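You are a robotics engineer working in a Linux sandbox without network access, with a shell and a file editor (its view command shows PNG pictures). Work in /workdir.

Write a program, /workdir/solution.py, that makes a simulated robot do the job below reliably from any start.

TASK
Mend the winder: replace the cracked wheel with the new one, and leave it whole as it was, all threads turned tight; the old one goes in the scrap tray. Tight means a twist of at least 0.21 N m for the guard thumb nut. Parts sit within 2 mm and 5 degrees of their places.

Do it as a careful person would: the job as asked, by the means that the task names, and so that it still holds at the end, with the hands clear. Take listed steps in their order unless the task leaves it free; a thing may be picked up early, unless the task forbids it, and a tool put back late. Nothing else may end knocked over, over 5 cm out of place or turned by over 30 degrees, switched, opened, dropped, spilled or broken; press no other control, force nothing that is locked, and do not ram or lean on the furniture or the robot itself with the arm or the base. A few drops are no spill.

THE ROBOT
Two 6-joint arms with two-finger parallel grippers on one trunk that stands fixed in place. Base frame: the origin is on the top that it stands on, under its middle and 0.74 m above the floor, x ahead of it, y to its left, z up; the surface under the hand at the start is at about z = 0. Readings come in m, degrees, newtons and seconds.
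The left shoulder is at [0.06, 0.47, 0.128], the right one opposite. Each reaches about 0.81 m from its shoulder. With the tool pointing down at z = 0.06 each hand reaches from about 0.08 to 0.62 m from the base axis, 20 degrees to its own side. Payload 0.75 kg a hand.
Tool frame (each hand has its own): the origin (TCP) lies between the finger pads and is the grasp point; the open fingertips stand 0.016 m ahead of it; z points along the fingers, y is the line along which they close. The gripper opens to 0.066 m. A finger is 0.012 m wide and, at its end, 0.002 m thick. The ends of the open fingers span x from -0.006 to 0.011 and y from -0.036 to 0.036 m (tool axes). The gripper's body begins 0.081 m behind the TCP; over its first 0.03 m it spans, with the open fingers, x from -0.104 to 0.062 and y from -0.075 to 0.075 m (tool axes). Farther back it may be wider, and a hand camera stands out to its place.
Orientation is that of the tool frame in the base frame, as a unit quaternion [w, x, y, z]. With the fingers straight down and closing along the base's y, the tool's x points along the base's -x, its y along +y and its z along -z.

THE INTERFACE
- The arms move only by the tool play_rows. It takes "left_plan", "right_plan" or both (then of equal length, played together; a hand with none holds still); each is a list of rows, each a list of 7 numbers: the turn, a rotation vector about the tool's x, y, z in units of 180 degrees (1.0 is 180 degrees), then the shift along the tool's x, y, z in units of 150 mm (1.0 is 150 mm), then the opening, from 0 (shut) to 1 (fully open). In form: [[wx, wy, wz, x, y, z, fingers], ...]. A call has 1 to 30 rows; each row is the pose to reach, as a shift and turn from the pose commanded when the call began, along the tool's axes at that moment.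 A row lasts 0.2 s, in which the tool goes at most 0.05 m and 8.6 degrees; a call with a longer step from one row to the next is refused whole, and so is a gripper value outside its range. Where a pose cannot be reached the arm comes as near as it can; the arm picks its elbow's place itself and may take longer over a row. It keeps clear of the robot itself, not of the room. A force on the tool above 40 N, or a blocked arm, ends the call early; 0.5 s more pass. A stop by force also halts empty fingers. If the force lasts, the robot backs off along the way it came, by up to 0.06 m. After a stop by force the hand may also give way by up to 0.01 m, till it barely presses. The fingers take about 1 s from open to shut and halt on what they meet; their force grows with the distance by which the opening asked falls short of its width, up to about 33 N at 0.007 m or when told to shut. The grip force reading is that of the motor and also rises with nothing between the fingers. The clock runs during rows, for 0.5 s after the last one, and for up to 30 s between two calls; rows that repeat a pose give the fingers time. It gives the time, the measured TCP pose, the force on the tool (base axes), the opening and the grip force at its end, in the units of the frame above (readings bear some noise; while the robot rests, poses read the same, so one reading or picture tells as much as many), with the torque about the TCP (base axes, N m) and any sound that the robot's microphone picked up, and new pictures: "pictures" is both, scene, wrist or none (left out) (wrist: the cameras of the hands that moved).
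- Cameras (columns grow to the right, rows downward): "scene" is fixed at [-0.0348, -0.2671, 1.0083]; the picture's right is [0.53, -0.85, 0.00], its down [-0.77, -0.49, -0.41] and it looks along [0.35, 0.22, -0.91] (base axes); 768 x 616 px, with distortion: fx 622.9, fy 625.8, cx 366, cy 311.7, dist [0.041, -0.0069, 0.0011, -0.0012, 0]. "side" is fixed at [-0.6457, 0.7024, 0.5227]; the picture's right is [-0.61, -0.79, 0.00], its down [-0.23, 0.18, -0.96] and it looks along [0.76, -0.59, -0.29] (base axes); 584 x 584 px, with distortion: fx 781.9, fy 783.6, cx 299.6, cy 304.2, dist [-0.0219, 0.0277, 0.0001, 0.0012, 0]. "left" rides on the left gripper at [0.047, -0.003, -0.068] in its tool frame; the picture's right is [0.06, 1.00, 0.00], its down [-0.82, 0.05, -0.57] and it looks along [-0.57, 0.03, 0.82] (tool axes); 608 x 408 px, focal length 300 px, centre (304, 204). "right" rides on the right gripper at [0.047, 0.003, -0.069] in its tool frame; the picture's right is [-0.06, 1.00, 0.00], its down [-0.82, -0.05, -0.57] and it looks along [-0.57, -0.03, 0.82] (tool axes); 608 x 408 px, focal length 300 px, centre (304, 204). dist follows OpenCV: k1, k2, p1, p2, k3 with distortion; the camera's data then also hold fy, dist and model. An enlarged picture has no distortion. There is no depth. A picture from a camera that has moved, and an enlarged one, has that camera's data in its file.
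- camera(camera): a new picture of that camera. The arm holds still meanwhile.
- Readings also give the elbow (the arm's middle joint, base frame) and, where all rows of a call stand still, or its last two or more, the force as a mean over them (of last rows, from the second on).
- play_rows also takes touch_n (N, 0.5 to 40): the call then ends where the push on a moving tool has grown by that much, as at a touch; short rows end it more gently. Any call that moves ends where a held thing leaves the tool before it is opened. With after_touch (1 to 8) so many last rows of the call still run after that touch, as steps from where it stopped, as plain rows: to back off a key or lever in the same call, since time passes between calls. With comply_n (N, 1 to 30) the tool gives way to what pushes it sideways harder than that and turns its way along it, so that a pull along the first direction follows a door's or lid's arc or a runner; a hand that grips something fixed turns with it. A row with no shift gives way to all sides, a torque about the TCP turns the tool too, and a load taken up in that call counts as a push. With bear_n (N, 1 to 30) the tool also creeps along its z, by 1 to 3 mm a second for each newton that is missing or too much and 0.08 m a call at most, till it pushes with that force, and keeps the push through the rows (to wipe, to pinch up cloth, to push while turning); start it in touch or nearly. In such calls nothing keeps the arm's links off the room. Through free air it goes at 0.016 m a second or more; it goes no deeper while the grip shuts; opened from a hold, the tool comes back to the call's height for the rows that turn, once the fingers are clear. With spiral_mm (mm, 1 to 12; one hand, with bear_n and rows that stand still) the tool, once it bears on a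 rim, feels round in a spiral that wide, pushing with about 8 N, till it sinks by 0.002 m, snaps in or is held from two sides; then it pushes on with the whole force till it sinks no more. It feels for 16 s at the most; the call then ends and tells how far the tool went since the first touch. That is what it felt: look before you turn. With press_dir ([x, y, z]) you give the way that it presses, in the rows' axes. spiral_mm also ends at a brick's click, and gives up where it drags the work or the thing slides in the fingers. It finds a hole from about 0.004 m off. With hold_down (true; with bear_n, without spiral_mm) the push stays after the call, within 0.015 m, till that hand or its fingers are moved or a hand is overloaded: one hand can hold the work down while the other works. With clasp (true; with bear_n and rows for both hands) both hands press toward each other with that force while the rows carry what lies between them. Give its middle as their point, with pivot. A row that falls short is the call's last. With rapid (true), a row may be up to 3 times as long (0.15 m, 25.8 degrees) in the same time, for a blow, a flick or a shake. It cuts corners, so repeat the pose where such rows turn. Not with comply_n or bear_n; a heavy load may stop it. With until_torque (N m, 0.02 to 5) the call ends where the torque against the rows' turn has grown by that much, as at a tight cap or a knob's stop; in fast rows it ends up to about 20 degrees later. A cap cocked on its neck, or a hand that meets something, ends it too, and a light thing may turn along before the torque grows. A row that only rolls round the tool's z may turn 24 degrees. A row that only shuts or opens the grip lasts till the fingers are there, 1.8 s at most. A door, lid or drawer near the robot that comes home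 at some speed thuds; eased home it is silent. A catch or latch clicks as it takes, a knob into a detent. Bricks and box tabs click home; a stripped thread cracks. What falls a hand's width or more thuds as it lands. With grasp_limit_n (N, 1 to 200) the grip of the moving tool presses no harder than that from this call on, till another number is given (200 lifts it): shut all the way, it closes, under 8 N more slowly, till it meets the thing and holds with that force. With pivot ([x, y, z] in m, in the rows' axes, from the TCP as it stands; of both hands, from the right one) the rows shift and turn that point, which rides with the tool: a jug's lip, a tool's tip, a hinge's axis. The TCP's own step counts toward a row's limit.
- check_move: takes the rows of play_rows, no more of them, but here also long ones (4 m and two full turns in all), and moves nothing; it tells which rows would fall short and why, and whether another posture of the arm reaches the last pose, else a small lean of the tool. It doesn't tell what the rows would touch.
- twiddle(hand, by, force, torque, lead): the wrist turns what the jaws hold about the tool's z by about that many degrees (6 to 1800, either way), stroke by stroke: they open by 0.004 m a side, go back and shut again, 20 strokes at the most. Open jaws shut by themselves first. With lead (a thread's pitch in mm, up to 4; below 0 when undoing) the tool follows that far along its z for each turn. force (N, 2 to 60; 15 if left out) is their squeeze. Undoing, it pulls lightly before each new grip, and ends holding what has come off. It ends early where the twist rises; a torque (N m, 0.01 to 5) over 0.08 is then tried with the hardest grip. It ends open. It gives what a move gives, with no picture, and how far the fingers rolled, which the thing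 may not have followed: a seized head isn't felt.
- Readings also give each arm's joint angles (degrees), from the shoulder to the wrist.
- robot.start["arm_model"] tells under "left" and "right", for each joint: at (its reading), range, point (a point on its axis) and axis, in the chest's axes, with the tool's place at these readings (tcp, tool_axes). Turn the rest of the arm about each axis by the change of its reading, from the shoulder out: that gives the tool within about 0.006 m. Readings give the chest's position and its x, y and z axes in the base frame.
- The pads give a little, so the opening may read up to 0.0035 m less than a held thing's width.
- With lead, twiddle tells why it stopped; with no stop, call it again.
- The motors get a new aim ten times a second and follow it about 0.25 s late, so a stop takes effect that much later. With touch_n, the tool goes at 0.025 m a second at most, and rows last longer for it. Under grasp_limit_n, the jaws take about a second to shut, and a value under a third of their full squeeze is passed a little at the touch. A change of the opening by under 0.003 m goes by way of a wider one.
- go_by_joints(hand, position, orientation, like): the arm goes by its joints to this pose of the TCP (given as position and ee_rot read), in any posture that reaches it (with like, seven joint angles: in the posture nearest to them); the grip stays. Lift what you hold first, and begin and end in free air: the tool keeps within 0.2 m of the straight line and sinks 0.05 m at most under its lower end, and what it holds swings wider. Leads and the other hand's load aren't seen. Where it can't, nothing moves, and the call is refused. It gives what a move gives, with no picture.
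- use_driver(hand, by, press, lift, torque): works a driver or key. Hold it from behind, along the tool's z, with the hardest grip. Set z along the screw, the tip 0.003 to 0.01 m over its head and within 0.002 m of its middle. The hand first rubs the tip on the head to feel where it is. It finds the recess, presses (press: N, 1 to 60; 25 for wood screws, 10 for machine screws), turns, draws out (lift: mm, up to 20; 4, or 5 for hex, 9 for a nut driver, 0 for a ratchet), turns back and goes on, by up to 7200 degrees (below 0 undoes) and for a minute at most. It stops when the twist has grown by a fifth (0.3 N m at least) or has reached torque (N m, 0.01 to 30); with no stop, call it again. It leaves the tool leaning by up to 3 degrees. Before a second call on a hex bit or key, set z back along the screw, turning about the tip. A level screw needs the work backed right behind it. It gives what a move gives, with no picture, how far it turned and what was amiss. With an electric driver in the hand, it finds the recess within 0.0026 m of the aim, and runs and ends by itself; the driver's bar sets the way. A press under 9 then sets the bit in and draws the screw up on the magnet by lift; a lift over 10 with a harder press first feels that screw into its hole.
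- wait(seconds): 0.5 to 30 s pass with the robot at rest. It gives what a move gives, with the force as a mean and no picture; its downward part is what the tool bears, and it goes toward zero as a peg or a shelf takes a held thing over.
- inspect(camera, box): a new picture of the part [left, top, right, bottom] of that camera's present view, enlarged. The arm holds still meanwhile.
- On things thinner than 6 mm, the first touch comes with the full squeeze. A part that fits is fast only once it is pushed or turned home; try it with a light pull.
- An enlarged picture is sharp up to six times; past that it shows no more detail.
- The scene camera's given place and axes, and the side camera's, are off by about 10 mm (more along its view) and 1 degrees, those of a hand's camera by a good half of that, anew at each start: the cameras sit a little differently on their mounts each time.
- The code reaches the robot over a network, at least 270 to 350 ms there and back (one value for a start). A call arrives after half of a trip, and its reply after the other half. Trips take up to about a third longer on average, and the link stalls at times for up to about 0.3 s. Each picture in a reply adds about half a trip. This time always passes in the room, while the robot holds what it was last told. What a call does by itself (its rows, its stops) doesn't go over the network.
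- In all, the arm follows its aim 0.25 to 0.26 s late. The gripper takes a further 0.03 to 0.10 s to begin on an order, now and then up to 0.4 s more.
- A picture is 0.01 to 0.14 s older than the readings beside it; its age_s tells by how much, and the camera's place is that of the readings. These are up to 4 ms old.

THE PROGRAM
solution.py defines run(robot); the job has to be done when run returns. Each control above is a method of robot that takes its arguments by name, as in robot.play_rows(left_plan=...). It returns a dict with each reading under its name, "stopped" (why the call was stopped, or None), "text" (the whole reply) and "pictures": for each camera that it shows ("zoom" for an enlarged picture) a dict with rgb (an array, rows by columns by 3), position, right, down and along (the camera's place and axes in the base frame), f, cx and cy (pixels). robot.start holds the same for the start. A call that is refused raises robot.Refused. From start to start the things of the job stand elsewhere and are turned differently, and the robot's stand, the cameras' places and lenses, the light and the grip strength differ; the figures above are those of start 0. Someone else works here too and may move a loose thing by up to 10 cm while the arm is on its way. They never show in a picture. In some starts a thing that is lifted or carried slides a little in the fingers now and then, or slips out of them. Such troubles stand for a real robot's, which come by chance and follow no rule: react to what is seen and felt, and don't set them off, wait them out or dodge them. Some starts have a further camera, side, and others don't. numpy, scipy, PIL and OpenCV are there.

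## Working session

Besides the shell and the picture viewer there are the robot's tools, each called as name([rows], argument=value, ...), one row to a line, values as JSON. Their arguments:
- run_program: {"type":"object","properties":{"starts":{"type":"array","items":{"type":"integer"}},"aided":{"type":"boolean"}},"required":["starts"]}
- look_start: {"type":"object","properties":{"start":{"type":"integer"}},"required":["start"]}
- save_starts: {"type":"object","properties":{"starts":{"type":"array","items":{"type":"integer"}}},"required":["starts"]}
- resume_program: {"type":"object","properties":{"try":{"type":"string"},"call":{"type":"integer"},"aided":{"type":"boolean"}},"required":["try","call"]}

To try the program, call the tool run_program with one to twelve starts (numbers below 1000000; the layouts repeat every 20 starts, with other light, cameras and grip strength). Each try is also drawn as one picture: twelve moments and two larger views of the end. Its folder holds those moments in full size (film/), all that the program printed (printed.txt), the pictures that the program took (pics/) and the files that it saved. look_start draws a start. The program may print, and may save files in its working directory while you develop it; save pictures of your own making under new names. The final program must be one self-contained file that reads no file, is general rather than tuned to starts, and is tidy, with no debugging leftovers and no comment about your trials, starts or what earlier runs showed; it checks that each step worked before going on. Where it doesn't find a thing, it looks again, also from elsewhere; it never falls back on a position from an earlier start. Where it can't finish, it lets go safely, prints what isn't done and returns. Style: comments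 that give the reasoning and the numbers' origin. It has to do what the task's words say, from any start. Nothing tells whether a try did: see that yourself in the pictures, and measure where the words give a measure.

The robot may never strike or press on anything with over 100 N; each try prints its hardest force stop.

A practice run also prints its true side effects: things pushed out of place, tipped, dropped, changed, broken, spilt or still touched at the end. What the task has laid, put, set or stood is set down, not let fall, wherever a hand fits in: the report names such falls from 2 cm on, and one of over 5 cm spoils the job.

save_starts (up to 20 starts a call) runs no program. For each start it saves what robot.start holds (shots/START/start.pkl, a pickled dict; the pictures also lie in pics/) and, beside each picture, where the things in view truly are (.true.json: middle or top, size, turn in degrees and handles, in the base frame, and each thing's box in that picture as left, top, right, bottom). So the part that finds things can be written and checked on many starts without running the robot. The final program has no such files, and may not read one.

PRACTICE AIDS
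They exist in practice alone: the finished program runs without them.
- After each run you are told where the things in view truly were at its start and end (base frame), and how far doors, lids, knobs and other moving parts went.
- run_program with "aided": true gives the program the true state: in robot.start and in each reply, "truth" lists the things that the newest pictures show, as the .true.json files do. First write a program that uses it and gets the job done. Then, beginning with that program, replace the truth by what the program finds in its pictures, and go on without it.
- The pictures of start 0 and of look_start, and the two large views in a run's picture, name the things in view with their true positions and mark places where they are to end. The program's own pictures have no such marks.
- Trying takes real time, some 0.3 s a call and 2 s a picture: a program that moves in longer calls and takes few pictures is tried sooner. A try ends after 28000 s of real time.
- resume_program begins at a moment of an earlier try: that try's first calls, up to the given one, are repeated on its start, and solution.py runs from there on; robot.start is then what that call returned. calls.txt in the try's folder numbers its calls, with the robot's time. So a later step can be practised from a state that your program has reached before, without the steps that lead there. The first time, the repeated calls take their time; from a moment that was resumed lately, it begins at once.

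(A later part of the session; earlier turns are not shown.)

```bash
cd /workdir && cat src/40_arm.py src/50_bench.py
```

```text
# ---------------------------------------------------------------- an arm

FULL_OPENING = 0.066
WRIST = 0.200     # behind the TCP; this and the next from robot.start["arm_model"]
STRETCH = 0.606   # shoulder to wrist with a straight elbow
ROLL_LIMIT = 155  # the last joint stops at 175 degrees either way
LEANS = (-36, 45)  # farther than this, the gripper's body would meet the bench
TRAIL = 0.018     # in free air the tool trails its aim by up to 0.012 m


def finger_edges(opening, side):
    """Tip corner and upward direction of a finger's front and back edge, in the tool frame."""
    flip, gap = np.array([1, side, 1]), np.array([0, opening / 2, 0])
    return ((gap + [0.0080, 0.0003, 0.0172]) * flip, flip * [0.160, 0.545, -1],
            (gap + [-0.0019, 0.0, 0.0156]) * flip, flip * [-0.366, 0.105, -1])


def fingers_outline(opening):
    stretches = []
    for side in (-1, 1):
        front, up_front, back, up_back = finger_edges(opening, side)
        for start, end, outward, count in (
                (front + 0.002 * up_front, front + 0.022 * up_front, (1, side, 0), 25),
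                (back + 0.002 * up_back, back + 0.030 * up_back, (0, -side, 0), 25),
                (0.85 * front + 0.15 * back, 0.15 * front + 0.85 * back, (0, -side, 0.3), 10)):
            stretches.append((np.linspace(start, end, count), np.tile(unit(end - start), (count, 1)),
                              np.tile(outward, (count, 1)), black, but(black)))
    return lambda eye: stretches


def finger_hull(opening, side):
    """A finger is a wedge: 12 mm wide at its tip, 56 by 30 mm at its root."""
    return np.vstack([grid((-0.003, 0.009), side * (opening / 2 + np.array([-0.0005, 0.003])), 0.0175),
                      grid((-0.028, 0.028), side * (opening / 2 + np.array([0.004, 0.033])), -0.045)])


def hand_points(opening):
    """Points on the fingers, their rail, the camera, its mount and the wrist, in the tool frame."""
    fingers = [np.linspace(*np.split(finger_hull(opening, side), 2), 8).reshape(-1, 3) for side in (-1, 1)]
    return np.vstack(fingers + [border((-0.02, 0.02), (-0.076, 0.076), -0.068),
                                grid((0.045, 0.065), (-0.012, 0.012), -0.066),
                                grid((-0.06, -0.083, -0.106), (-0.025, 0, 0.025), (-0.081, -0.125)),
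                                circle(0.045, -0.14), circle(0.045, -0.2)])


class Arm:
    """One arm. Poses given to and by it are true ones, as far as its camera has shown.

    The motors' readings are off by millimetres and degrees, but by the same
    amount in the same posture. That error is measured against the winder.
    """

    def __init__(self, robot, side):
        self.robot, self.side, self.camera = robot, side, Camera(robot, side)
        self.shoulder = np.add(robot.start["chest position"], robot.start["arm_model"][side]["point"][1])
        self.load, self.held = None, None  # the part in the fingers, and its pose in the tool frame
        self.note(robot.start)
        self.aim = self.read  # what the motors are told
        self.grip = 1.0
        self.mount = self.read.inverse() @ self.camera.lens.pose  # the camera's pose in the tool frame
        self.calibrated = False
        self.shift_error, self.turn_error = np.zeros(3), np.zeros(3)

    def note(self, reply):
        w, x, y, z = reply[self.side + "_ee_rot"]
        self.read = Pose(reply[self.side + "_position"], Rotation.from_quat([x, y, z, w]).as_matrix())
        self.opening = reply[self.side + "_opening"]
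        self.moment = reply[self.side + "_moment"][2]

    # -- where the tool is

    def heading(self, p):
        return bearing(p - self.shoulder)

    @property
    def tool(self):
        # The turn error comes from the arm's joints, so it swings round with the arm.
        error = turn(spin(self.heading(self.read.p)) @ self.turn_error)
        return Pose(self.read.p + self.shift_error, error @ self.read.R)

    def reading_for(self, pose):
        p = pose.p - self.shift_error
        return Pose(p, turn(spin(self.heading(p)) @ self.turn_error).T @ pose.R)

    def correct(self, true):
        """Take this as the tool's true pose at the present readings."""
        self.shift_error = true.p - self.read.p
        self.turn_error = spin(-self.heading(self.read.p)) @ rotvec_of(true.R @ self.read.R.T)

    def roll(self, pose):
        """The last joint's angle."""
        return wrap(bearing(np.cross(pose.R[:, 1], UP)) - self.heading(pose.p))

    def slack(self, pose):
        """By how much the arm could stretch farther than this pose needs."""
        return STRETCH - np.linalg.norm(self.reading_for(pose).out([0, 0, -WRIST]) - self.shoulder)

    def reaches(self, p):
        """Whether the fingers can point straight down there, with the elbow still well bent."""
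        return self.slack(pointing_down(p, 0)) > 0.02

    def elbow(self, pose):
        """The elbow's rear corner from above: it swings out behind the shoulder as the arm folds."""
        wrist = pose.out([0, 0, -WRIST]) - self.shoulder
        pitch = np.arctan2(wrist[2], across(wrist)) + np.arccos(min(np.linalg.norm(wrist) / STRETCH, 1))
        return self.shoulder + unit(at_height(wrist, 0)) * (STRETCH / 2 * np.cos(pitch) - 0.085)

    def within_reach(self, pose):
        """The pose, leant toward the shoulder if the wrist would be too far out."""
        reading = self.reading_for(pose)
        back, home = -reading.R[:, 2], self.shoulder - reading.p
        far = np.linalg.norm(home)
        widest = np.arccos(np.clip((far ** 2 + WRIST ** 2 - (STRETCH - 0.012) ** 2) / (2 * far * WRIST), -1, 1))
        lean = max(np.radians(angle_between(back, home)) - widest, 0)
        return Pose(pose.p, turn(unit(np.cross(back, home)) * lean) @ pose.R)

    # -- its camera

    def look(self, point=None, radius=None):
        self.camera.lens.pose = self.tool @ self.mount
        view = self.camera.look(point, radius)
        view.pose = self.camera.lens.pose
        for side in (-1, 1):
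            view.mask(self.tool.out(finger_hull(self.opening, side)))
        return view

    def calibrate(self):
        """Find where the camera sits on the hand, from how it sees the empty fingers."""
        view = self.camera.look()
        view.pose = self.mount
        fingers, share = view.fit(fingers_outline(self.opening), Pose(), 0.006, 0.6)
        if share > 0.75 and np.linalg.norm(fingers.p) < 0.025:
            self.mount = fingers.inverse() @ self.mount
            self.calibrated = True
        return self.calibrated

    # -- moving

    def plan(self, aims):
        """These aims as the rows of a call. A turn of over 180 degrees goes on the same way round."""
        rows, turned = [], np.zeros(3)
        for aim in aims:
            step = self.aim.inverse() @ aim
            short = rotvec_of(step.R) / np.pi
            turned = min(short, short - 2 * unit(short), key=lambda way: np.linalg.norm(way - turned))
            rows.append([*turned.tolist(), *(step.p / 0.15).tolist(), self.grip])
        return {self.side + "_plan": rows}

    def blocked(self, aims):
        """For up to 30 aims along this way, the last included: whether the arm would fall short of them.

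        The mast on the robot's trunk leans this way or that, and only the robot itself knows how.
        """
        aims = aims[::-int(np.ceil(len(aims) / 30))][::-1]
        short = re.search(r"fall short: row ([\d, ]+)", self.robot.check_move(**self.plan(aims))["text"])
        numbers = re.findall(r"\d+", short[1]) if short else []
        return [str(row + 1) in numbers for row in range(len(aims))]

    def play(self, aims, **options):
        """Send the motors through these aims, one a row. Tells whether all rows ran."""
        for first in range(0, len(aims), 30):
            batch = aims[first:first + 30]
            reply = self.robot.play_rows(**self.plan(batch), **options)
            self.note(reply)
            missing = self.read.inverse() @ batch[-1]  # sag and friction account for 0.02 m and 8 degrees
            short = "out of reach" in reply["text"] and (
                np.linalg.norm(missing.p) > 0.025 or np.degrees(np.linalg.norm(rotvec_of(missing.R))) > 12)
            if not reply["stopped"] and not short:
                self.aim = batch[-1]
            elif not short and "line" in reply["stopped"]:  # after a touch, the aim is level with the tool
                way = unit(batch[-1].p - self.aim.p)
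                self.aim = self.aim.shifted(way * ((self.read.p - self.aim.p) @ way))
            else:
                self.aim = self.read
            self.check_load()
            if short:
                raise OutOfReach(f"the {self.side} arm fell short")
            if reply["stopped"]:
                return False
        return True

    def check_load(self):
        if self.load and self.opening < self.load.widths[0] - 0.008:
            part, self.load = self.load, None
            raise Mishap(f"the {part.name} slipped out of the fingers")

    def line(self, start, end, step, degrees=8.2):
        """Poses from start to end; the tool rolls the way that its last joint allows."""
        yaw = (self.heading(end.p) + self.roll(end)) - (self.heading(start.p) + self.roll(start))
        lean = rotvec_of(spin(-yaw) @ end.R @ start.R.T)
        swept = abs(yaw) + np.degrees(np.linalg.norm(lean))
        count = int(max(np.linalg.norm(end.p - start.p) / step, swept / degrees)) + 1  # a row may turn 8.6
        return [Pose(start.p + k * (end.p - start.p), spin(k * yaw) @ turn(k * lean) @ start.R)
                for k in np.arange(1, count + 1) / count]

    def route(self, *poses, step=0.025):
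        """The aims that lead through these poses."""
        aims = [self.aim]
        for pose in poses:
            aims += self.line(aims[-1], self.reading_for(self.within_reach(pose)), step)
        return aims[1:]

    def go(self, *poses, step=0.025):
        if not self.play(self.route(*poses, step=step)):
            raise Mishap(f"the {self.side} arm met something on its way")

    def shift(self, by, step=0.006, **options):
        return self.play(self.line(self.aim, self.aim.shifted(by), step), **options)

    def nudge(self, pose):
        """Move the aim by what is still missing, which makes up for sag and friction."""
        now = self.tool
        aim = Pose(self.aim.p + pose.p - now.p, pose.R @ now.R.T @ self.aim.R)
        if not self.play(self.line(self.aim, aim, 0.006)) or across(self.aim.p - self.read.p) > TRAIL:
            raise Mishap(f"the {self.side} hand is caught on something")

    def centre(self, pose, tolerance):
        """Bring the tool over this pose. Its height stays, as reversing that upsets the rest."""
        for _ in range(6):
            if across(self.tool.p - pose.p) < tolerance and angle_between(self.tool.R[:, 2], pose.R[:, 2]) < 1:
                break
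            self.nudge(Pose(at_height(pose.p, self.tool.p[2]), pose.R))

    def lower(self, pose):
        """Go down to this pose in steps, each of which makes up for the sideways error."""
        while self.tool.p[2] > pose.p[2] + 0.0012 and self.read.p[2] - self.aim.p[2] < TRAIL:
            self.nudge(Pose(at_height(pose.p, max(self.tool.p[2] - 0.006, pose.p[2])), pose.R))

    def settle(self, pose):
        """Bring the tool to this pose from above or, if it has gone too far, from below."""
        self.lower(pose.shifted(UP * 0.0005))
        for _ in range(4):
            if self.tool.p[2] < pose.p[2] - 0.002:
                self.nudge(pose)
        self.centre(pose, 0.0012)

    def sink(self, height, force):
        """Go straight down till something bears the tool, as is expected at this height.

        Friction can feel like a touch, so an early one counts only if it comes
        again. Tells by how much the tool has stayed above the height.
        """
        for _ in range(6):
            before = self.tool.p[2]
            free = self.shift(-UP * (max(before - height, 0) + 0.016), step=0.004, touch_n=force)
            left = self.tool.p[2] - height
            if left < -0.008 or not free and (left < 0.0015 or before - self.tool.p[2] < 0.001):
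                break
        return left

    def wiggle(self):
        """Bear down with about 10 N while circling and rolling a little, so that a bore finds its shaft.

        A plain push doesn't do it: the joints' friction keeps the hand from giving way sideways.
        """
        self.play([Pose(self.aim.p + spin(45 * k) @ [0.0035 * min((24 - k) / 4, 1), 0, -0.009 * min(k / 5, 1)],
                        spin(10 * np.sin(k * np.pi / 6)) @ self.aim.R) for k in range(1, 25)])

    def rolls(self, degrees):
        """The aims for a roll about the fingers' axis, anticlockwise from above."""
        count = int(abs(degrees) / 23.5) + 1  # a row that only rolls may turn 24 degrees
        return [self.aim @ Pose(R=spin(-degrees * k / count)) for k in range(1, count + 1)]

    def roll_range(self):
        """Between which angles the last joint can turn here."""
        now, ends = self.roll(self.read), []
        for end in (-ROLL_LIMIT, ROLL_LIMIT):
            blocked = self.blocked(self.rolls(end - now))
            ends.append(now + (end - now) * max(blocked.index(True) - 1, 0) / len(blocked) if any(blocked) else end)
        return ends

    def twist(self, degrees, rise=0.0, rest=0, **options):
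        """Roll and rise by that much, and then stand still for some rows."""
        aims = self.rolls(degrees)
        aims = [aim @ Pose((0, 0, -rise * (k + 1) / len(aims))) for k, aim in enumerate(aims)]
        return self.play(aims + aims[-1:] * rest, **options)

    def open(self, opening):
        if self.load:
            self.load.pose, self.load = self.tool @ self.held, None
        self.grip = opening / FULL_OPENING
        self.play([self.aim])

    def shut_on(self, part):
        """Tells whether the fingers have stopped at the part's width; the pads give 0.0035 m at most."""
        self.open(0.0)
        self.held = self.tool.inverse() @ part.pose
        return part.widths[0] - 0.005 < self.opening < part.widths[1] + 0.002

# ---------------------------------------------------------------- the bench

ROOM = 0.02  # what the hand keeps from things, where it can: it strays by up to 0.01 m


def outside(excess):
    """Distance from a solid, given by how much a point exceeds its bounds along each axis."""
    return np.linalg.norm(np.maximum(excess, 0), axis=-1) + np.minimum(excess.max(-1), 0)


def from_box(points, xs, ys, top):
    return outside(np.maximum([xs[0], ys[0], -1] - points, points - [xs[1], ys[1], top]))


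def from_post(points, middle, radius, top):
    return outside(np.stack([across(points[..., :2] - middle[:2]) - radius, points[..., 2] - top], -1))


def patch(middle, half, step):
    """Bench points in a square."""
    steps = np.arange(-half, half + step / 2, step)
    return grid(steps, steps) + at_height(middle, 0)


def ahead(step):
    """Bench points in front of the robot."""
    return grid(np.arange(-0.05, 0.65, step), np.arange(-0.5, 0.5, step))


def standing(pose):
    """The nearest pose that stands flat on the bench."""
    return Pose(at_height(pose.p, 0), spin(bearing(pose.R[:, 0])))


class Bench:
    """What stands where. The scene camera's picture of the winder fixes the frame for all else."""

    def __init__(self, robot, parts):
        self.camera, self.parts = Camera(robot, "scene"), parts
        self.winder = self.leaflet = self.tray = self.overview = None

    # -- finding things

    def find_leaflet(self, view):
        """It stands ahead of the robot and shows its face; seen on edge, a streak of glare would pass for it."""
        spots = ahead(0.014)
        for guess, _ in view.candidates(LEAFLET_MARKS, spots[spots[:, 0] > 0.2], range(-60, 61, 5), 8):
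            pose, share = view.fit(leaflet_outline, guess, (0.015, 0.015, 0.005), (1, 1, 4))
            if share > 0.5 and angle_between(pose.into(view.pose.p) + [LEAFLET_FOOT, 0, 0], LEAFLET_FACE) < 70:
                return standing(pose)

    def find_winder(self, view):
        for guess, score in view.candidates([SPOOL_MARK] + WINDER_MARKS, ahead(0.005), range(-180, 180, 5)):
            pose, share = view.fit(winder_outline, guess, (0.005, 0.005, 0.001), (0.3, 0.3, 4))
            if score * share > 0.3:
                return standing(pose)

    def find_tray(self, view):
        for guess, score in view.candidates(TRAY_MARKS, ahead(0.006), range(-90, 90, 10), 2):
            pose, share = view.fit(tray_outline, guess, (0.01, 0.01, 0.005), (1, 1, 8))
            if score > 0.7 and share > 0.35:
                return standing(pose)

    def take_stock(self, view):
        """Tells whether, with this picture, the three large things have been found."""
        self.leaflet = self.leaflet or self.find_leaflet(view)
        self.without_leaflet(view)
        self.winder = self.winder or self.find_winder(view)
        self.tray = self.tray or self.find_tray(view)
        return self.leaflet and self.winder and self.tray

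    def without_leaflet(self, view):
        """Its drawings look like the parts."""
        if self.leaflet:
            view.mask(self.leaflet.out(LEAFLET_HULL))
        return view

    def remember(self, stack):
        """Keep the view of the bench, with the stack painted out, to tell later what has come to lie where."""
        view = self.overview = self.without_leaflet(self.camera.look())
        body = view.colour_at(self.winder.out(border(BODY_X, BODY_Y, BODY_TOP, -0.012)))
        view.fill(view.rgb, np.vstack([part.pose.out(part.hull(0.003)) for part in stack]), body.tolist())

    def without_lookalikes(self, view, part):
        """The grey and black parts that lie about could pass for one another."""
        for other in self.parts:
            if other.name != part.name and other.colour is not red and other.pose and not self.on_spindle(other):
                view.mask(other.pose.out(other.hull()))
        return self.without_leaflet(view)

    def confirm(self, look, part, guess):
        return part.make_out(lambda *ball: self.without_lookalikes(look(*ball), part), guess)

    def ground(self, spots, but_part):
        """The height of what a part would lie on at these spots."""
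        levels = [BODY_TOP * (from_box(self.winder.into(spots), BODY_X, BODY_Y, 1) < 0),
                  TRAY_FLOOR * (from_box(self.tray.into(spots), TRAY_X, TRAY_Y, 1) < 0)]
        return np.max(levels + [part.pose.p[2] * (across(spots - part.pose.p) < part.radius)
                                for part in self.parts if part.pose and part is not but_part], 0)

    def find_part(self, look, part):
        """Seek the part on the spindle, and wherever it has room to lie but wasn't sought thrice in vain.

        It shows by its colours or, to the scene camera, as something that wasn't there before.
        Only the latter tells the steel nut from the pale winder, or a tumbled part from other things.
        """
        spots = self.winder.out(grid(np.arange(*SEARCHED_X, 0.002), np.arange(*SEARCHED_Y, 0.002)))
        spots = spots[sum((across(spots - place) < 0.015 for place in part.missed), np.zeros(len(spots))) < 3]
        view, cues = self.without_lookalikes(look(), part), [part.marks]
        if look == self.camera.look:
            view.compare(self.overview)
            fresh = [(changed, np.vstack([circle(k * part.radius) for k in (0.5, 0.9)])), part.marks[0]]
            cues = [fresh] if isinstance(part, Tumbled) else [fresh, part.marks]
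        elif isinstance(part, Tumbled):
            spots = spots[across(spots - self.winder.p) < 0.3]  # other things stand farther out
        spots[:, 2] = self.ground(spots, part) + part.height
        odds = 1 / (1 + 1.5 * across(spots - self.winder.p))
        guesses = [guess for guess, _ in view.candidates(part.marks, self.winder.out(part.perches()), count=1)]
        for marks in cues:
            guesses += [guess for guess, _ in view.candidates(marks, spots, count=20, odds=odds)
                        if self.distances(guess.p, part).min() > part.height / 2][:4]
        for guess in guesses:
            pose = self.confirm(look, part, guess)
            if pose:
                return pose

    def on_spindle(self, part):
        return across(part.pose.p - self.winder.p) < 0.004

    def in_tray(self, part):
        inside = from_box(self.tray.into(part.pose.p), TRAY_X, TRAY_Y, 1) < -part.radius
        return inside and part.pose.p[2] < TRAY_FLOOR + part.height + 0.005

    # -- keeping clear of them

    def distances(self, points, but_part=None):
        """From each solid to the points."""
        w, t, leaf = self.winder.into(points), self.tray.into(points), self.leaflet.into(points)
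        tray = from_box(t, TRAY_X, TRAY_Y, 1)
        face = (leaf + [LEAFLET_FOOT, 0, 0]) @ LEAFLET_FACE
        leaflet = from_box(leaf, (-LEAFLET_FOOT, LEAFLET_FOOT), (-LEAFLET_END, LEAFLET_END), LEAFLET_RIDGE)
        solids = [from_box(w, BODY_X, BODY_Y, BODY_TOP),
                  from_box(w, (-0.013, 0.013), np.add(BODY_Y, (-0.022, 0.022)), 0.008),  # its screwed-down lugs
                  from_post(w, SPOOL, SPOOL_RADIUS, 0.098), from_post(w, BOBBIN, BOBBIN_RADIUS, 0.068),
                  from_post(w, (0, 0), 0.004, SPINDLE_TIP), from_post(w, (0.022, 0), 0.002, 0.062),  # a brass pin
                  outside(np.stack([np.maximum(tray, -tray - TRAY_WALL), t[..., 2] - TRAY_RIM], -1)),
                  np.maximum(face, leaflet) - 0.008,  # it is light, and seen only from afar
                  from_post(points, (0, 0), 0.045, 0.06), from_post(points, (0, 0), 0.03, 1),  # the robot's trunk
                  from_post(points, (0.06, 0.47), 0.11, 0.05), from_post(points, (0.06, -0.47), 0.11, 0.05)]
        return np.array(solids + [from_post(points, part.pose.p, part.radius, part.pose.p[2])
                                  for part in self.parts if part.pose and part is not but_part])

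    def crowding(self, poses, points, but_part=None):
        """For a body in each of these poses: 0 if it has room all round, 1 for each thing it touches, or more."""
        nearest = self.distances(np.array([pose.out(points) for pose in poses]), but_part).min(-1)
        return (np.maximum(1 - nearest / ROOM, 0) ** 2 + 200 * np.maximum(-nearest, 0)).sum(0)

    def near_wall(self, elbows):
        """The like for an elbow, which is 0.09 m wide."""
        gaps = self.winder.into(elbows)[:, 1] - WALL_Y - 0.045
        return np.maximum(1 - gaps / ROOM, 0) ** 2

    def free_spots(self, part, arms):
        """Places on the bare bench that these arms reach, with room round the part; the best first."""
        spots = patch(self.winder.p, 0.3, 0.01)
        room = self.distances(spots + UP * 0.01, part).min(0) - part.radius
        spots, room = spots[room > 0.012], room[room > 0.012]
        wanted = 0.08 if part.upside_down or isinstance(part, Tumbled) else 0.04  # a leaning hand needs more
        bare = self.overview.scan([(wood, np.vstack([circle(0.015), circle(0.035), circle(0.055)]))], spots)
        cost = across(spots - self.winder.p) + 3 * np.maximum(wanted - room, 0) + 0.5 * (1 - bare)
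        cost += 2 * np.maximum(0.16 - across(spots), 0)  # nearer the trunk, the hand can't turn every way
        for arm in arms:  # each keeps to its own side, which leaves the middle free for handing over
            cost += 2 * np.maximum(across(spots - arm.shoulder) - 0.45, 0)
        offered = []
        for spot in spots[np.argsort(cost)]:
            if (spot[0] > 0 and all(across(spot - other) > 0.03 for other in offered)
                    and all(arm.reaches(spot + UP * 0.09) and across(spot - arm.shoulder) > 0.25 for arm in arms)):
                offered.append(spot)
                yield spot
```

```bash
cd /workdir && sed -n 1,280p src/60_job.py
```

```text
# ---------------------------------------------------------------- the job

HOVER = 0.05       # above a grasp: the part is in full view, and the fingers clear the spindle
CEILING = 0.35     # higher up, the wrist can't bend far enough to point the fingers down
SIGHT_YAW = -30    # to the winder: the camera sees three of its edges and the spool, and the fingers miss the pin
TIGHT = 0.21       # N m, as asked
TIGHTEN_TO = 0.33  # half as much again, as the twist is only reckoned from the motor's torque
# A bore finds the spindle's chamfered tip from 2 mm off. If it doesn't, the aim is varied by as
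# much: first along the camera's line of sight (the tool's x), which the camera judges worst.
AIMS = 0.002 * np.array([(0, 0, 0), (1, 0, 0), (-1, 0, 0), (0, 1, 0), (0, -1, 0), (1.5, 1, 0), (1.5, -1, 0),
                         (-1.5, 1, 0), (-1.5, -1, 0)])


class Job:
    def __init__(self, robot):
        self.arms = [Arm(robot, "left"), Arm(robot, "right")]
        self.arm = None  # the one at work
        self.nut, self.guard = Nut(), Guard()
        self.old, self.new = Wheel("cracked wheel", old_tyre), Wheel("new wheel", new_tyre)
        self.bench = Bench(robot, [self.nut, self.guard, self.old, self.new])

    # -- getting about

    def home(self, arm):
        """High over the arm's own side of the bench, out of the scene camera's way."""
        return pointing_down((0.27, 0.45 * np.sign(arm.shoulder[1]), 0.31), 0)

    def over_spindle(self, height):
        return at_height(self.bench.winder.p, height)

    def body(self):
        """Points on the hand and on what it holds."""
        arm = self.arm
        points = hand_points(arm.opening)
        return np.vstack([points, arm.held.out(arm.load.hull(0))]) if arm.load else points

    def travel(self, goal):
        """Go up, across and down, by the shortest way that leaves room."""
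        arm, bench, start, body = self.arm, self.bench, self.arm.tool, self.body()
        aside = unit(np.cross(UP, goal.p - start.p))
        ways = []
        for lift in (0, 0.03, 0.06, 0.1):
            height = max(start.p[2], goal.p[2]) + lift
            for rise, fall in np.minimum([(height, height), (start.p[2] + lift, goal.p[2] + lift)], CEILING):
                up, over = Pose(at_height(start.p, rise), start.R), Pose(at_height(goal.p, fall), goal.R)
                level = arm.line(up, over, 0.015, 7)
                for bow in (0, -0.05, 0.05, -0.12, 0.12):
                    bowed = [pose.shifted(aside * bow * np.sin(np.pi * (k + 1) / len(level)))
                             for k, pose in enumerate(level)]
                    way = arm.line(start, up, 0.015) + bowed + arm.line(over, goal, 0.015)
                    length = np.linalg.norm(np.diff([pose.p for pose in way], axis=0), axis=1).sum()
                    ways.append((length, way))
        queue = sorted((length, False, k) for k, (length, _) in enumerate(ways))
        while queue:  # a way costs at least its length, so only the short ones need rating
            cost, rated, k = queue.pop(0)
            way = [arm.within_reach(pose) for pose in ways[k][1]]
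            if not rated:
                cost += 0.3 * (bench.crowding(way, body) + bench.near_wall([arm.elbow(pose) for pose in way])).sum()
                queue = sorted(queue + [(cost, True, k)])
            elif not any(arm.blocked(arm.route(*way))):
                return arm.go(*way)
        raise OutOfReach(f"there is no way for the {arm.side} arm")

    def rise(self, height):
        """Straight up, till the TCP is about that high. Going up, it trails its aim by 0.01 m."""
        arm = self.arm
        for _ in range(3):
            if arm.tool.p[2] < height - 0.006:
                arm.go(Pose(at_height(arm.tool.p, height + 0.01), arm.tool.R), step=0.012)

    def park(self):
        if self.arm:
            self.travel(self.home(self.arm))
            self.arm = None

    def take_over(self, arm):
        if arm is not self.arm:
            self.park()
            self.arm = arm
        if not arm.calibrated:
            self.get_bearings()

    def get_bearings(self):
        """Measure where the arm's camera sits and by how much its readings are off."""
        arm, bench, winder = self.arm, self.bench, self.bench.winder
        arm.open(0.05)  # the fingers read true once they have moved
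        arm.open(FULL_OPENING)
        yaw, spots = bearing(winder.R[:, 0]), patch(winder.p, 0.2, 0.008)
        for swung, height in ((0, 0.19), (-40, 0.17), (40, 0.17), (-80, 0.2), (80, 0.2), (0, 0.23)):
            place = winder.out([0, 0.02, height]) - spin(yaw + swung) @ [0.025, 0, 0]
            self.travel(pointing_down(place, yaw + swung))
            arm.camera.balance(bench.without_leaflet(arm.look()), spots[bench.distances(spots).min(0) > 0.02])
            if arm.calibrated or arm.calibrate():
                view = self.view_past_parts()
                for guess, _ in view.candidates(WINDER_MARKS + [SPOOL_MARK], patch(winder.p, 0.07, 0.003), [yaw]):
                    found, share = view.fit(winder_outline, guess, 0.01, 4)
                    if share > 0.55:
                        arm.correct(winder @ found.inverse() @ arm.tool)
                        return
        raise Trouble(f"the {arm.side} hand's camera doesn't make out the winder")

    def view_past_parts(self):
        arm = self.arm
        view = arm.look()
        for part in self.bench.parts:
            pose = arm.tool @ arm.held if part is arm.load else part.pose
            if pose:
                view.mask(pose.out(part.hull()))
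        return view

    def sight(self):
        """Measure the tool's true pose anew, against the winder."""
        arm, winder = self.arm, self.bench.winder
        view = self.view_past_parts()
        for doubt in (1, 3):
            found, share = view.fit(winder_outline, winder, 0.002 * doubt, doubt)
            if share > 0.55:
                arm.correct(winder @ found.inverse() @ arm.tool)
                return

    def rated(self, part, p, poses_at):
        """The tool's poses for the part at p, at every yaw, each with a cost for lack of room and for the turn."""
        arm, winder = self.arm, self.bench.winder
        at_spindle = across(p - winder.p) < 0.01
        liked = bearing(winder.R[:, 0]) + SIGHT_YAW if at_spindle else arm.heading(p) + arm.roll(arm.tool)
        sight_line = np.linspace(arm.mount.p, [part.radius, 0, 0.005], 12)
        points = np.vstack([hand_points(part.opening), sight_line])
        for swung in range(-180, 180, 10):
            tool = poses_at(liked + swung)
            crowding = self.bench.crowding([tool.shifted(UP * z) for z in (0, 0.025, HOVER)], points, part).max()
            yield crowding + abs(swung) / (200 if at_spindle else 1000), tool

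    def tool_to_put(self, part, p, worst=np.inf):
        """The tool's best pose to put the held part's frame at p."""
        level = part.level(self.arm.held).inverse()
        return self.best_of(self.rated(part, p, lambda yaw: Pose(p, spin(yaw)) @ level), worst)

    def tool_to_grasp(self, part):
        """The tool's best pose to grasp the part. It leans to get at it beside something, or to turn it over."""
        p, options = part.pose.p, []

        def tool_at(yaw):  # it leans about the middle of the pads, 0.006 m below the part's frame
            tool = self.arm.within_reach(pointing_down(p + UP * (part.bite + 0.02), yaw, lean))
            return Pose(p - UP * 0.006 - tool.R[:, 2] * (part.bite + 0.006), tool.R)

        for lean in [0] if self.bench.on_spindle(part) else [0, LEANS[0] / 2, LEANS[0]]:
            off = abs(lean - LEANS[0] * part.upside_down)
            options += [(cost + part.askew(tool.R[:, 1]) + 0.15 * np.sqrt(off), tool)
                        for cost, tool in self.rated(part, p, tool_at)]
        return self.best_of(options, 6)

    def best_of(self, options, worst):
        """Of these costs and poses, the cheapest pose that the arm can take."""
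        arm = self.arm
        options = sorted(((cost + 300 * max(0.01 - arm.slack(tool), 0) + 10 * (abs(arm.roll(tool)) > ROLL_LIMIT - 15), tool)
                          for cost, tool in options), key=lambda option: option[0])
        for cost, tool in options:
            if cost < min(options[0][0] + 1, worst) and not arm.blocked(arm.route(tool.shifted(UP * HOVER), tool))[-1]:
                return tool
        raise OutOfReach(f"there is no room for the {arm.side} hand")

    # -- finding things

    def lookouts(self):
        """Ways to look for something: with the hands out of the way, and then with each hand's camera."""
        self.park()
        yield self.bench.camera.look
        for arm in self.arms:
            self.arm = arm
            for y in (0.28, 0.08):
                place = np.array([0.26, y * np.sign(arm.shoulder[1]), 0.33])  # above the leaflet's ridge
                for roll in (0, 120, -120):
                    arm.go(pointing_down(place, arm.heading(place) + roll))
                    yield arm.look
            arm.go(self.home(arm))
            self.arm = None

    def search(self, name, find):
        for look in self.lookouts():
            found = find(look)
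            if found:
                return found
        raise Trouble(f"{name} can't be found")

    def survey(self):
        """Take both hands out of the scene camera's way, and see what stands where."""
        bench = self.bench
        for arm in self.arms:
            # The hands start just in front of the leaflet's ridge: back off from it first.
            back = arm.tool.p + [-0.06, 0.1 * (self.home(arm).p[1] - arm.tool.p[1]), 0]
            arm.go(Pose(at_height(back, max(back[2], 0.29)), arm.tool.R), self.home(arm))
        bench.camera.balance(bench.camera.look(), patch((0.25, 0), 0.25, 0.01))
        self.search("the winder, the tray or the leaflet", lambda look: bench.take_stock(look()))
        stack = (self.old, self.guard, self.nut)
        for part in stack:
            part.pose = Pose(self.over_spindle(part.seated_top))
        self.park()
        bench.remember(stack)
        self.new.pose = bench.find_part(bench.camera.look, self.new)

    def see(self, part, within):
        """Look at the part from where the hand is. Tells whether it lies where it was thought to."""
        bench, expected = self.bench, part.pose
        if expected.p[2] > BODY_TOP:
            self.sight()
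        found = bench.confirm(self.arm.look, part, expected)
        if not found and not isinstance(part, Tumbled):
            found = bench.find_part(self.arm.look, part)
        part.pose = found or expected
        return found and np.linalg.norm(found.p - expected.p) < within

    # -- handling parts

    def working_point(self, p):
        """Where the TCP must be able to point straight down, to work at p."""
        return at_height(p, 0.115 if across(p - self.bench.winder.p) < 0.01 else 0.05)

    def arm_for(self, *places):
        """The arm that reaches all these places best; failing that, the first of them."""
        def rank(arm):
            slacks = [arm.slack(pointing_down(self.working_point(p), 0)) for p in places]
            reaches = all(arm.reaches(self.working_point(p)) for p in places)
            return reaches, (min(slacks) + 0.02 * (arm is self.arm) if reaches else slacks[0])
        return max(self.arms, key=rank)

    def locate(self, part):
        """Find the part, wherever it has got to. Once it has been handled, it may have tumbled."""
        def find(look):
            for shape in (part, part.tumbled) if part.handled else (part,):
                shape.pose = self.bench.find_part(look, shape)
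                if shape.pose:
                    return shape
        return self.search(f"the {part.name}", find)

    def pick(self, part, target):
        """Lift the part, flat or tumbled, with the arm that suits the target."""
        for _ in range(10):
            shape = part if part.pose else part.tumbled if part.tumbled.pose else self.locate(part)
            self.take_over(self.arm_for(shape.pose.p, target))
            arm, expected = self.arm, shape.pose
            arm.open(FULL_OPENING)
            self.travel(self.tool_to_grasp(shape).shifted(UP * HOVER))
            if not self.see(shape, 0.012):
                if shape.pose is expected:
                    shape.forget()
            elif self.unscrew() if shape is self.nut and self.bench.on_spindle(shape) else self.grasp(shape):
                return self.lift(shape)
            else:
                self.back_off(shape.pose.p[2] + HOVER)
        raise Trouble(f"the {part.name} can't be grasped")

    def grasp(self, part):
        """Lower the open fingers round the part, with a look before they pass its top and one at the end."""
        arm = self.arm
        arm.open(part.opening)
        part.handled, grasp = True, self.tool_to_grasp(part)
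        if angle_between(grasp.R[:, 0], arm.tool.R[:, 0]) > 15:
            self.travel(grasp.shifted(UP * HOVER))
        for above, within in ((0.018, 0.007), (0.0, 0.005)):
            goal = grasp.shifted(UP * above)
            arm.centre(goal, 0.002)
            arm.lower(goal)
            expected = part.pose.p
            if not self.see(part, within):
                return False
            grasp = grasp.shifted(part.pose.p - expected)
        arm.settle(grasp)
        return arm.tool.p[2] < grasp.p[2] + 0.004 and arm.shut_on(part)

    def lift(self, part):
        """Take the gripped part clear of where it lay."""
        arm = self.arm
        clear = SPINDLE_TIP + 0.012 if self.bench.on_spindle(part) else part.pose.p[2] + 0.015
        arm.load, part.pose, part.missed, part.handled = part, None, [], True
        self.rise(clear + part.height + arm.held.p[2])

    def back_off(self, height):
        """Let go of anything but the load, and rise."""
        arm = self.arm
```

```bash
cd /workdir && sed -n 281,540p src/60_job.py
```

```text
        if not arm.load:
            arm.open(min(max(arm.opening, 0.03) + 0.008, FULL_OPENING))
        self.rise(height)

    def measure_load(self):
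        """See how the part sits in the fingers, where it may have slid and tilted."""
        arm, part = self.arm, self.arm.load
        view = arm.look(arm.tool.out(arm.held.p), 1.7 * part.radius)
        view.pose = arm.mount
        for doubt in (1, 1.6):
            shift = np.array([0.005, 0.0025, 0.005]) * doubt  # the pads keep it from shifting along their closing line
            held, share = view.fit(part.outline, arm.held, shift, (5 * doubt, 5 * doubt, 0.1), snap=True)
            if share > 0.55:
                arm.held = held
                return

    def put_down(self, part, p):
        """Set the held part down with its foot at p. Tells whether it met the ground there and was let go."""
        arm = self.arm
        height = -part.level(arm.held).into(arm.held.out(part.hull(0)))[:, 2].min()
        goal = self.tool_to_put(part, p + UP * height, worst=1)
        self.travel(goal.shifted(UP * 0.035))
        arm.lower(goal.shifted(UP * 0.012))
        early = arm.sink(goal.p[2], 4)
        if abs(early) < 0.01:
            arm.open(part.opening)
        else:  # it has slid unseen; or something lies there, and the next try will put this right again
            arm.held = arm.held.shifted(-UP * early @ arm.tool.R)
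        self.rise(goal.p[2] + HOVER)
        return not arm.load

    def put_down_nearby(self, part, arms):
        for spot in islice(self.bench.free_spots(part, arms), 12):
            with suppress(OutOfReach):
                if self.put_down(part, spot):
                    return
        raise Trouble(f"the {part.name} can't be set down")

    def set_aside(self, part, arms=None):
        self.measure_load()
        self.put_down_nearby(part, arms or [self.arm])
        return self.see(part, 0.15) and not self.bench.on_spindle(part)

    def turn_up(self, part):
        """Set a part down with its top face as nearly up as may be: from upside down on its rim, from there flat."""
        arm = self.arm
        if arm.load is part:
            arm.load, part.upside_down = part.tumbled, False
            arm.held = arm.held @ Pose(-UP * part.height / 2, FINGERS_DOWN)
        self.put_down_nearby(part.tumbled, [arm])
        part.tumbled.topple()

    def scrap(self, part):
        """Set the held part down in the tray, which may have been moved since it was last seen."""
        arm, bench = self.arm, self.bench
        expected = bench.tray.p
        # The camera sees past the held part only on its own side of the fingers.
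        tool = self.tool_to_put(part, expected + UP * 0.02)
        self.travel(Pose(at_height(expected + 0.025 * tool.R[:, 0], 0.125), tool.R))
        tray = bench.find_tray(self.view_past_parts()) or bench.find_tray(bench.camera.look())
        if not tray:
            self.set_aside(part)
            bench.tray = self.search("the tray", lambda look: bench.find_tray(look()))
            return False
        bench.tray = tray
        self.measure_load()
        if across(tray.p - expected) > 0.02 or not self.put_down(part, tray.p + UP * TRAY_FLOOR):
            return False
        return self.see(part, 0.03) and bench.in_tray(part)

    def slip_on(self, part, top):
        """Put the held part over the spindle and down, till its top face is at that height. Tells whether it went."""
        arm, place, travel = self.arm, self.over_spindle(top), SPINDLE_TIP + part.bore - top
        self.measure_load()
        self.travel(self.tool_to_put(part, place).shifted(UP * (travel + part.height - part.bore + 0.018)))
        for aim in AIMS:
            for above in (0.012, 0.005):
                self.sight()
                self.measure_load()
                seated = self.tool_to_put(part, place)
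                entry = seated.shifted(UP * (travel + above))
                arm.centre(entry, 0.003)
                arm.lower(entry)
            arm.centre(entry.shifted(entry.R @ aim), 0.0006)
            left, before = arm.sink(seated.p[2], 6), np.inf
            while 0.003 < left < before - 0.005:  # it rests on the tip, or it binds
                arm.wiggle()
                left, before = arm.sink(seated.p[2], 10), left
            if left <= 0.003:
                arm.open(part.opening)
                part.pose = Pose(place)
                return True
            self.rise(entry.p[2] + 0.01)
        self.set_aside(part)  # for a new grip
        return False

    def fit_on(self, part):
        if not self.slip_on(part, part.seated_top):
            return False
        self.rise(part.seated_top + HOVER - 0.02)
        return self.see(part, 0.002)

    def bring(self, part, target, put):
        """Carry the part to target(), where put(part) lays it and tells whether it is right."""
        for _ in range(20):
            try:
                if not (self.arm and self.arm.load):
                    self.pick(part, target())
                arm = self.arm
                leaning = angle_between(arm.held.R[:, 2], -UP) > 15
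                if arm.load is not part or part.upside_down and leaning:
                    self.turn_up(part)
                elif self.arm_for(target(), arm.tool.p) is not arm and not arm.reaches(self.working_point(target())):
                    self.set_aside(part, self.arms)  # for the other arm to take
                elif part.upside_down or leaning:
                    self.set_aside(part)  # for a better grip
                elif put(part):
                    return
            except Mishap as mishap:
                print(f"{mishap}; trying again")
                part.tumbled.forget()  # it may have rolled, or have been something else
                self.back_off(np.clip(self.arm.tool.p[2] + 0.02, 0.08, 0.16))
        raise Trouble(f"the {part.name} doesn't get to its place")

    # -- the nut

    def thread_left(self):
        return self.nut.pose.p[2] - self.nut.seated_top

    def grip_nut(self, roll):
        """Let go of the nut, roll the wrist to that angle, see where the nut is and take a new grip."""
        arm, nut = self.arm, self.nut
        arm.open(nut.opening - 0.003)
        arm.twist(roll - arm.roll(arm.read))
        nut.pose = self.bench.confirm(arm.look, nut, nut.pose) or nut.pose
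        arm.settle(Pose(nut.pose.p + UP * nut.bite, upright(arm.tool.R)))
        if not arm.shut_on(nut):
            raise Mishap("the fingers missed the nut")

    def turn_nut(self, degrees, **options):
        """One stroke, in which the hand follows the thread. Tells whether the nut ran freely."""
        arm, nut = self.arm, self.nut
        before = arm.roll(arm.read)
        rise = np.clip(PITCH * degrees / 360, -max(self.thread_left(), 0), max(THREAD_TRAVEL - self.thread_left(), 0))
        free = arm.twist(degrees, rise, **options)
        nut.pose = nut.pose.shifted(UP * rise * (arm.roll(arm.read) - before) / degrees)
        return free

    def comes_off(self):
        """Whether a light pull lifts the gripped nut."""
        arm = self.arm
        before = arm.tool.p[2]
        arm.shift(UP * 0.022, step=0.004, touch_n=12)
        return arm.tool.p[2] > before + 0.004

    def unscrew(self):
        arm = self.arm
        self.grip_nut(arm.roll(arm.read))
        first, last = arm.roll_range()
        for _ in range(30):
            self.grip_nut(first)
            near_end = self.nut.upside_down or self.thread_left() > THREAD_TRAVEL - 0.002
            self.turn_nut(last - first)
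            if near_end and self.comes_off():
                return True
        raise Trouble("the nut doesn't come off")

    def screw_on(self, nut):
        arm = self.arm
        if not self.slip_on(nut, nut.seated_top + THREAD_TRAVEL):
            return False
        last, first = arm.roll_range()
        for stroke in range(30):
            self.grip_nut(first)
            if stroke < 3 and self.thread_left() < 0.003 and self.comes_off():
                nut.upside_down = True  # only then does it slide down past the thread
                self.lift(nut)
                return False
            if self.thread_left() > THREAD_TRAVEL - 0.0005:
                arm.shift(-UP * 0.002)  # a light push lets the thread catch
            if self.turn_nut(last - first, until_torque=0.14) and arm.moment < 0.14:
                continue
            if self.thread_left() > 0.003:  # it binds before it is home: never force a thread
                self.turn_nut(first - arm.roll(arm.read))
            elif self.tighten(first, last):
                self.rise(nut.seated_top + HOVER)
                return True
        raise Trouble("the nut doesn't get tight")

    def tighten(self, first, last):
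        """Turn the seated nut on in small steps. Tells whether it then bears the twist asked for, with a margin."""
        arm, nut = self.arm, self.nut
        # The wrist's own friction is read with open fingers, in the same way of turning.
        arm.open(nut.opening - 0.003)
        arm.twist(min(first, last + 230) - arm.roll(arm.read))
        friction = []
        for _ in range(3):
            arm.twist(-5, rest=3)
            friction.append(arm.moment)
        self.grip_nut(arm.roll(arm.read))
        twists, borne = [0.0], 0.0
        while arm.roll(arm.aim) > last + 5 and borne < TIGHTEN_TO:
            arm.twist(-5, rest=3)
            twists.append(arm.moment - np.mean(friction))
            borne = max(borne, np.mean(twists[-2:]), twists[-1] - 0.06)  # a single reading may be that far off
        arm.open(nut.opening)
        print(f"the nut bears {borne:.2f} N m")
        return borne > 1.25 * TIGHT

    # -- all of it

    def check(self):
        """With the hands away, see that the cracked wheel is still in the tray."""
        bench, old = self.bench, self.old
        bench.tray = self.search("the tray", lambda look: bench.find_tray(look()))
        old.pose = bench.confirm(bench.camera.look, old, old.pose)
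        if not (old.pose or self.locate(old) is old) or not bench.in_tray(old):
            self.bring(old, self.tray, self.scrap)

    def spindle(self):
        return self.bench.winder.p

    def tray(self):
        return self.bench.tray.p

    def steps(self):
        return [("see what stands where", self.survey),
                ("unscrew the thumb nut", lambda: self.bring(self.nut, self.spindle, self.set_aside)),
                ("take off the guard", lambda: self.bring(self.guard, self.spindle, self.set_aside)),
                ("put the cracked wheel in the tray", lambda: self.bring(self.old, self.tray, self.scrap)),
                ("fit the new wheel", lambda: self.bring(self.new, self.spindle, self.fit_on)),
                ("fit the guard", lambda: self.bring(self.guard, self.spindle, self.fit_on)),
                ("screw the nut on tight", lambda: self.bring(self.nut, self.spindle, self.screw_on)),
                ("look it all over", self.check)]

    def withdraw(self):
        """Set down what is still held, let go and take the hand away."""
        arm = self.arm
        if arm:
            if arm.load:
                self.put_down_nearby(arm.load, [arm])
            self.back_off(0.14)
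            self.park()


def run(robot):
    job = Job(robot)
    steps = job.steps()
    try:
        while steps:
            steps[0][1]()
            print("done:", steps.pop(0)[0])
    except (Trouble, robot.Refused) as trouble:
        print(f"stopped, as {trouble}. Not done:", "; ".join(name for name, _ in steps))
    try:
        job.withdraw()
    except (Trouble, robot.Refused) as trouble:
        print(f"the hand can't withdraw, as {trouble}")
```

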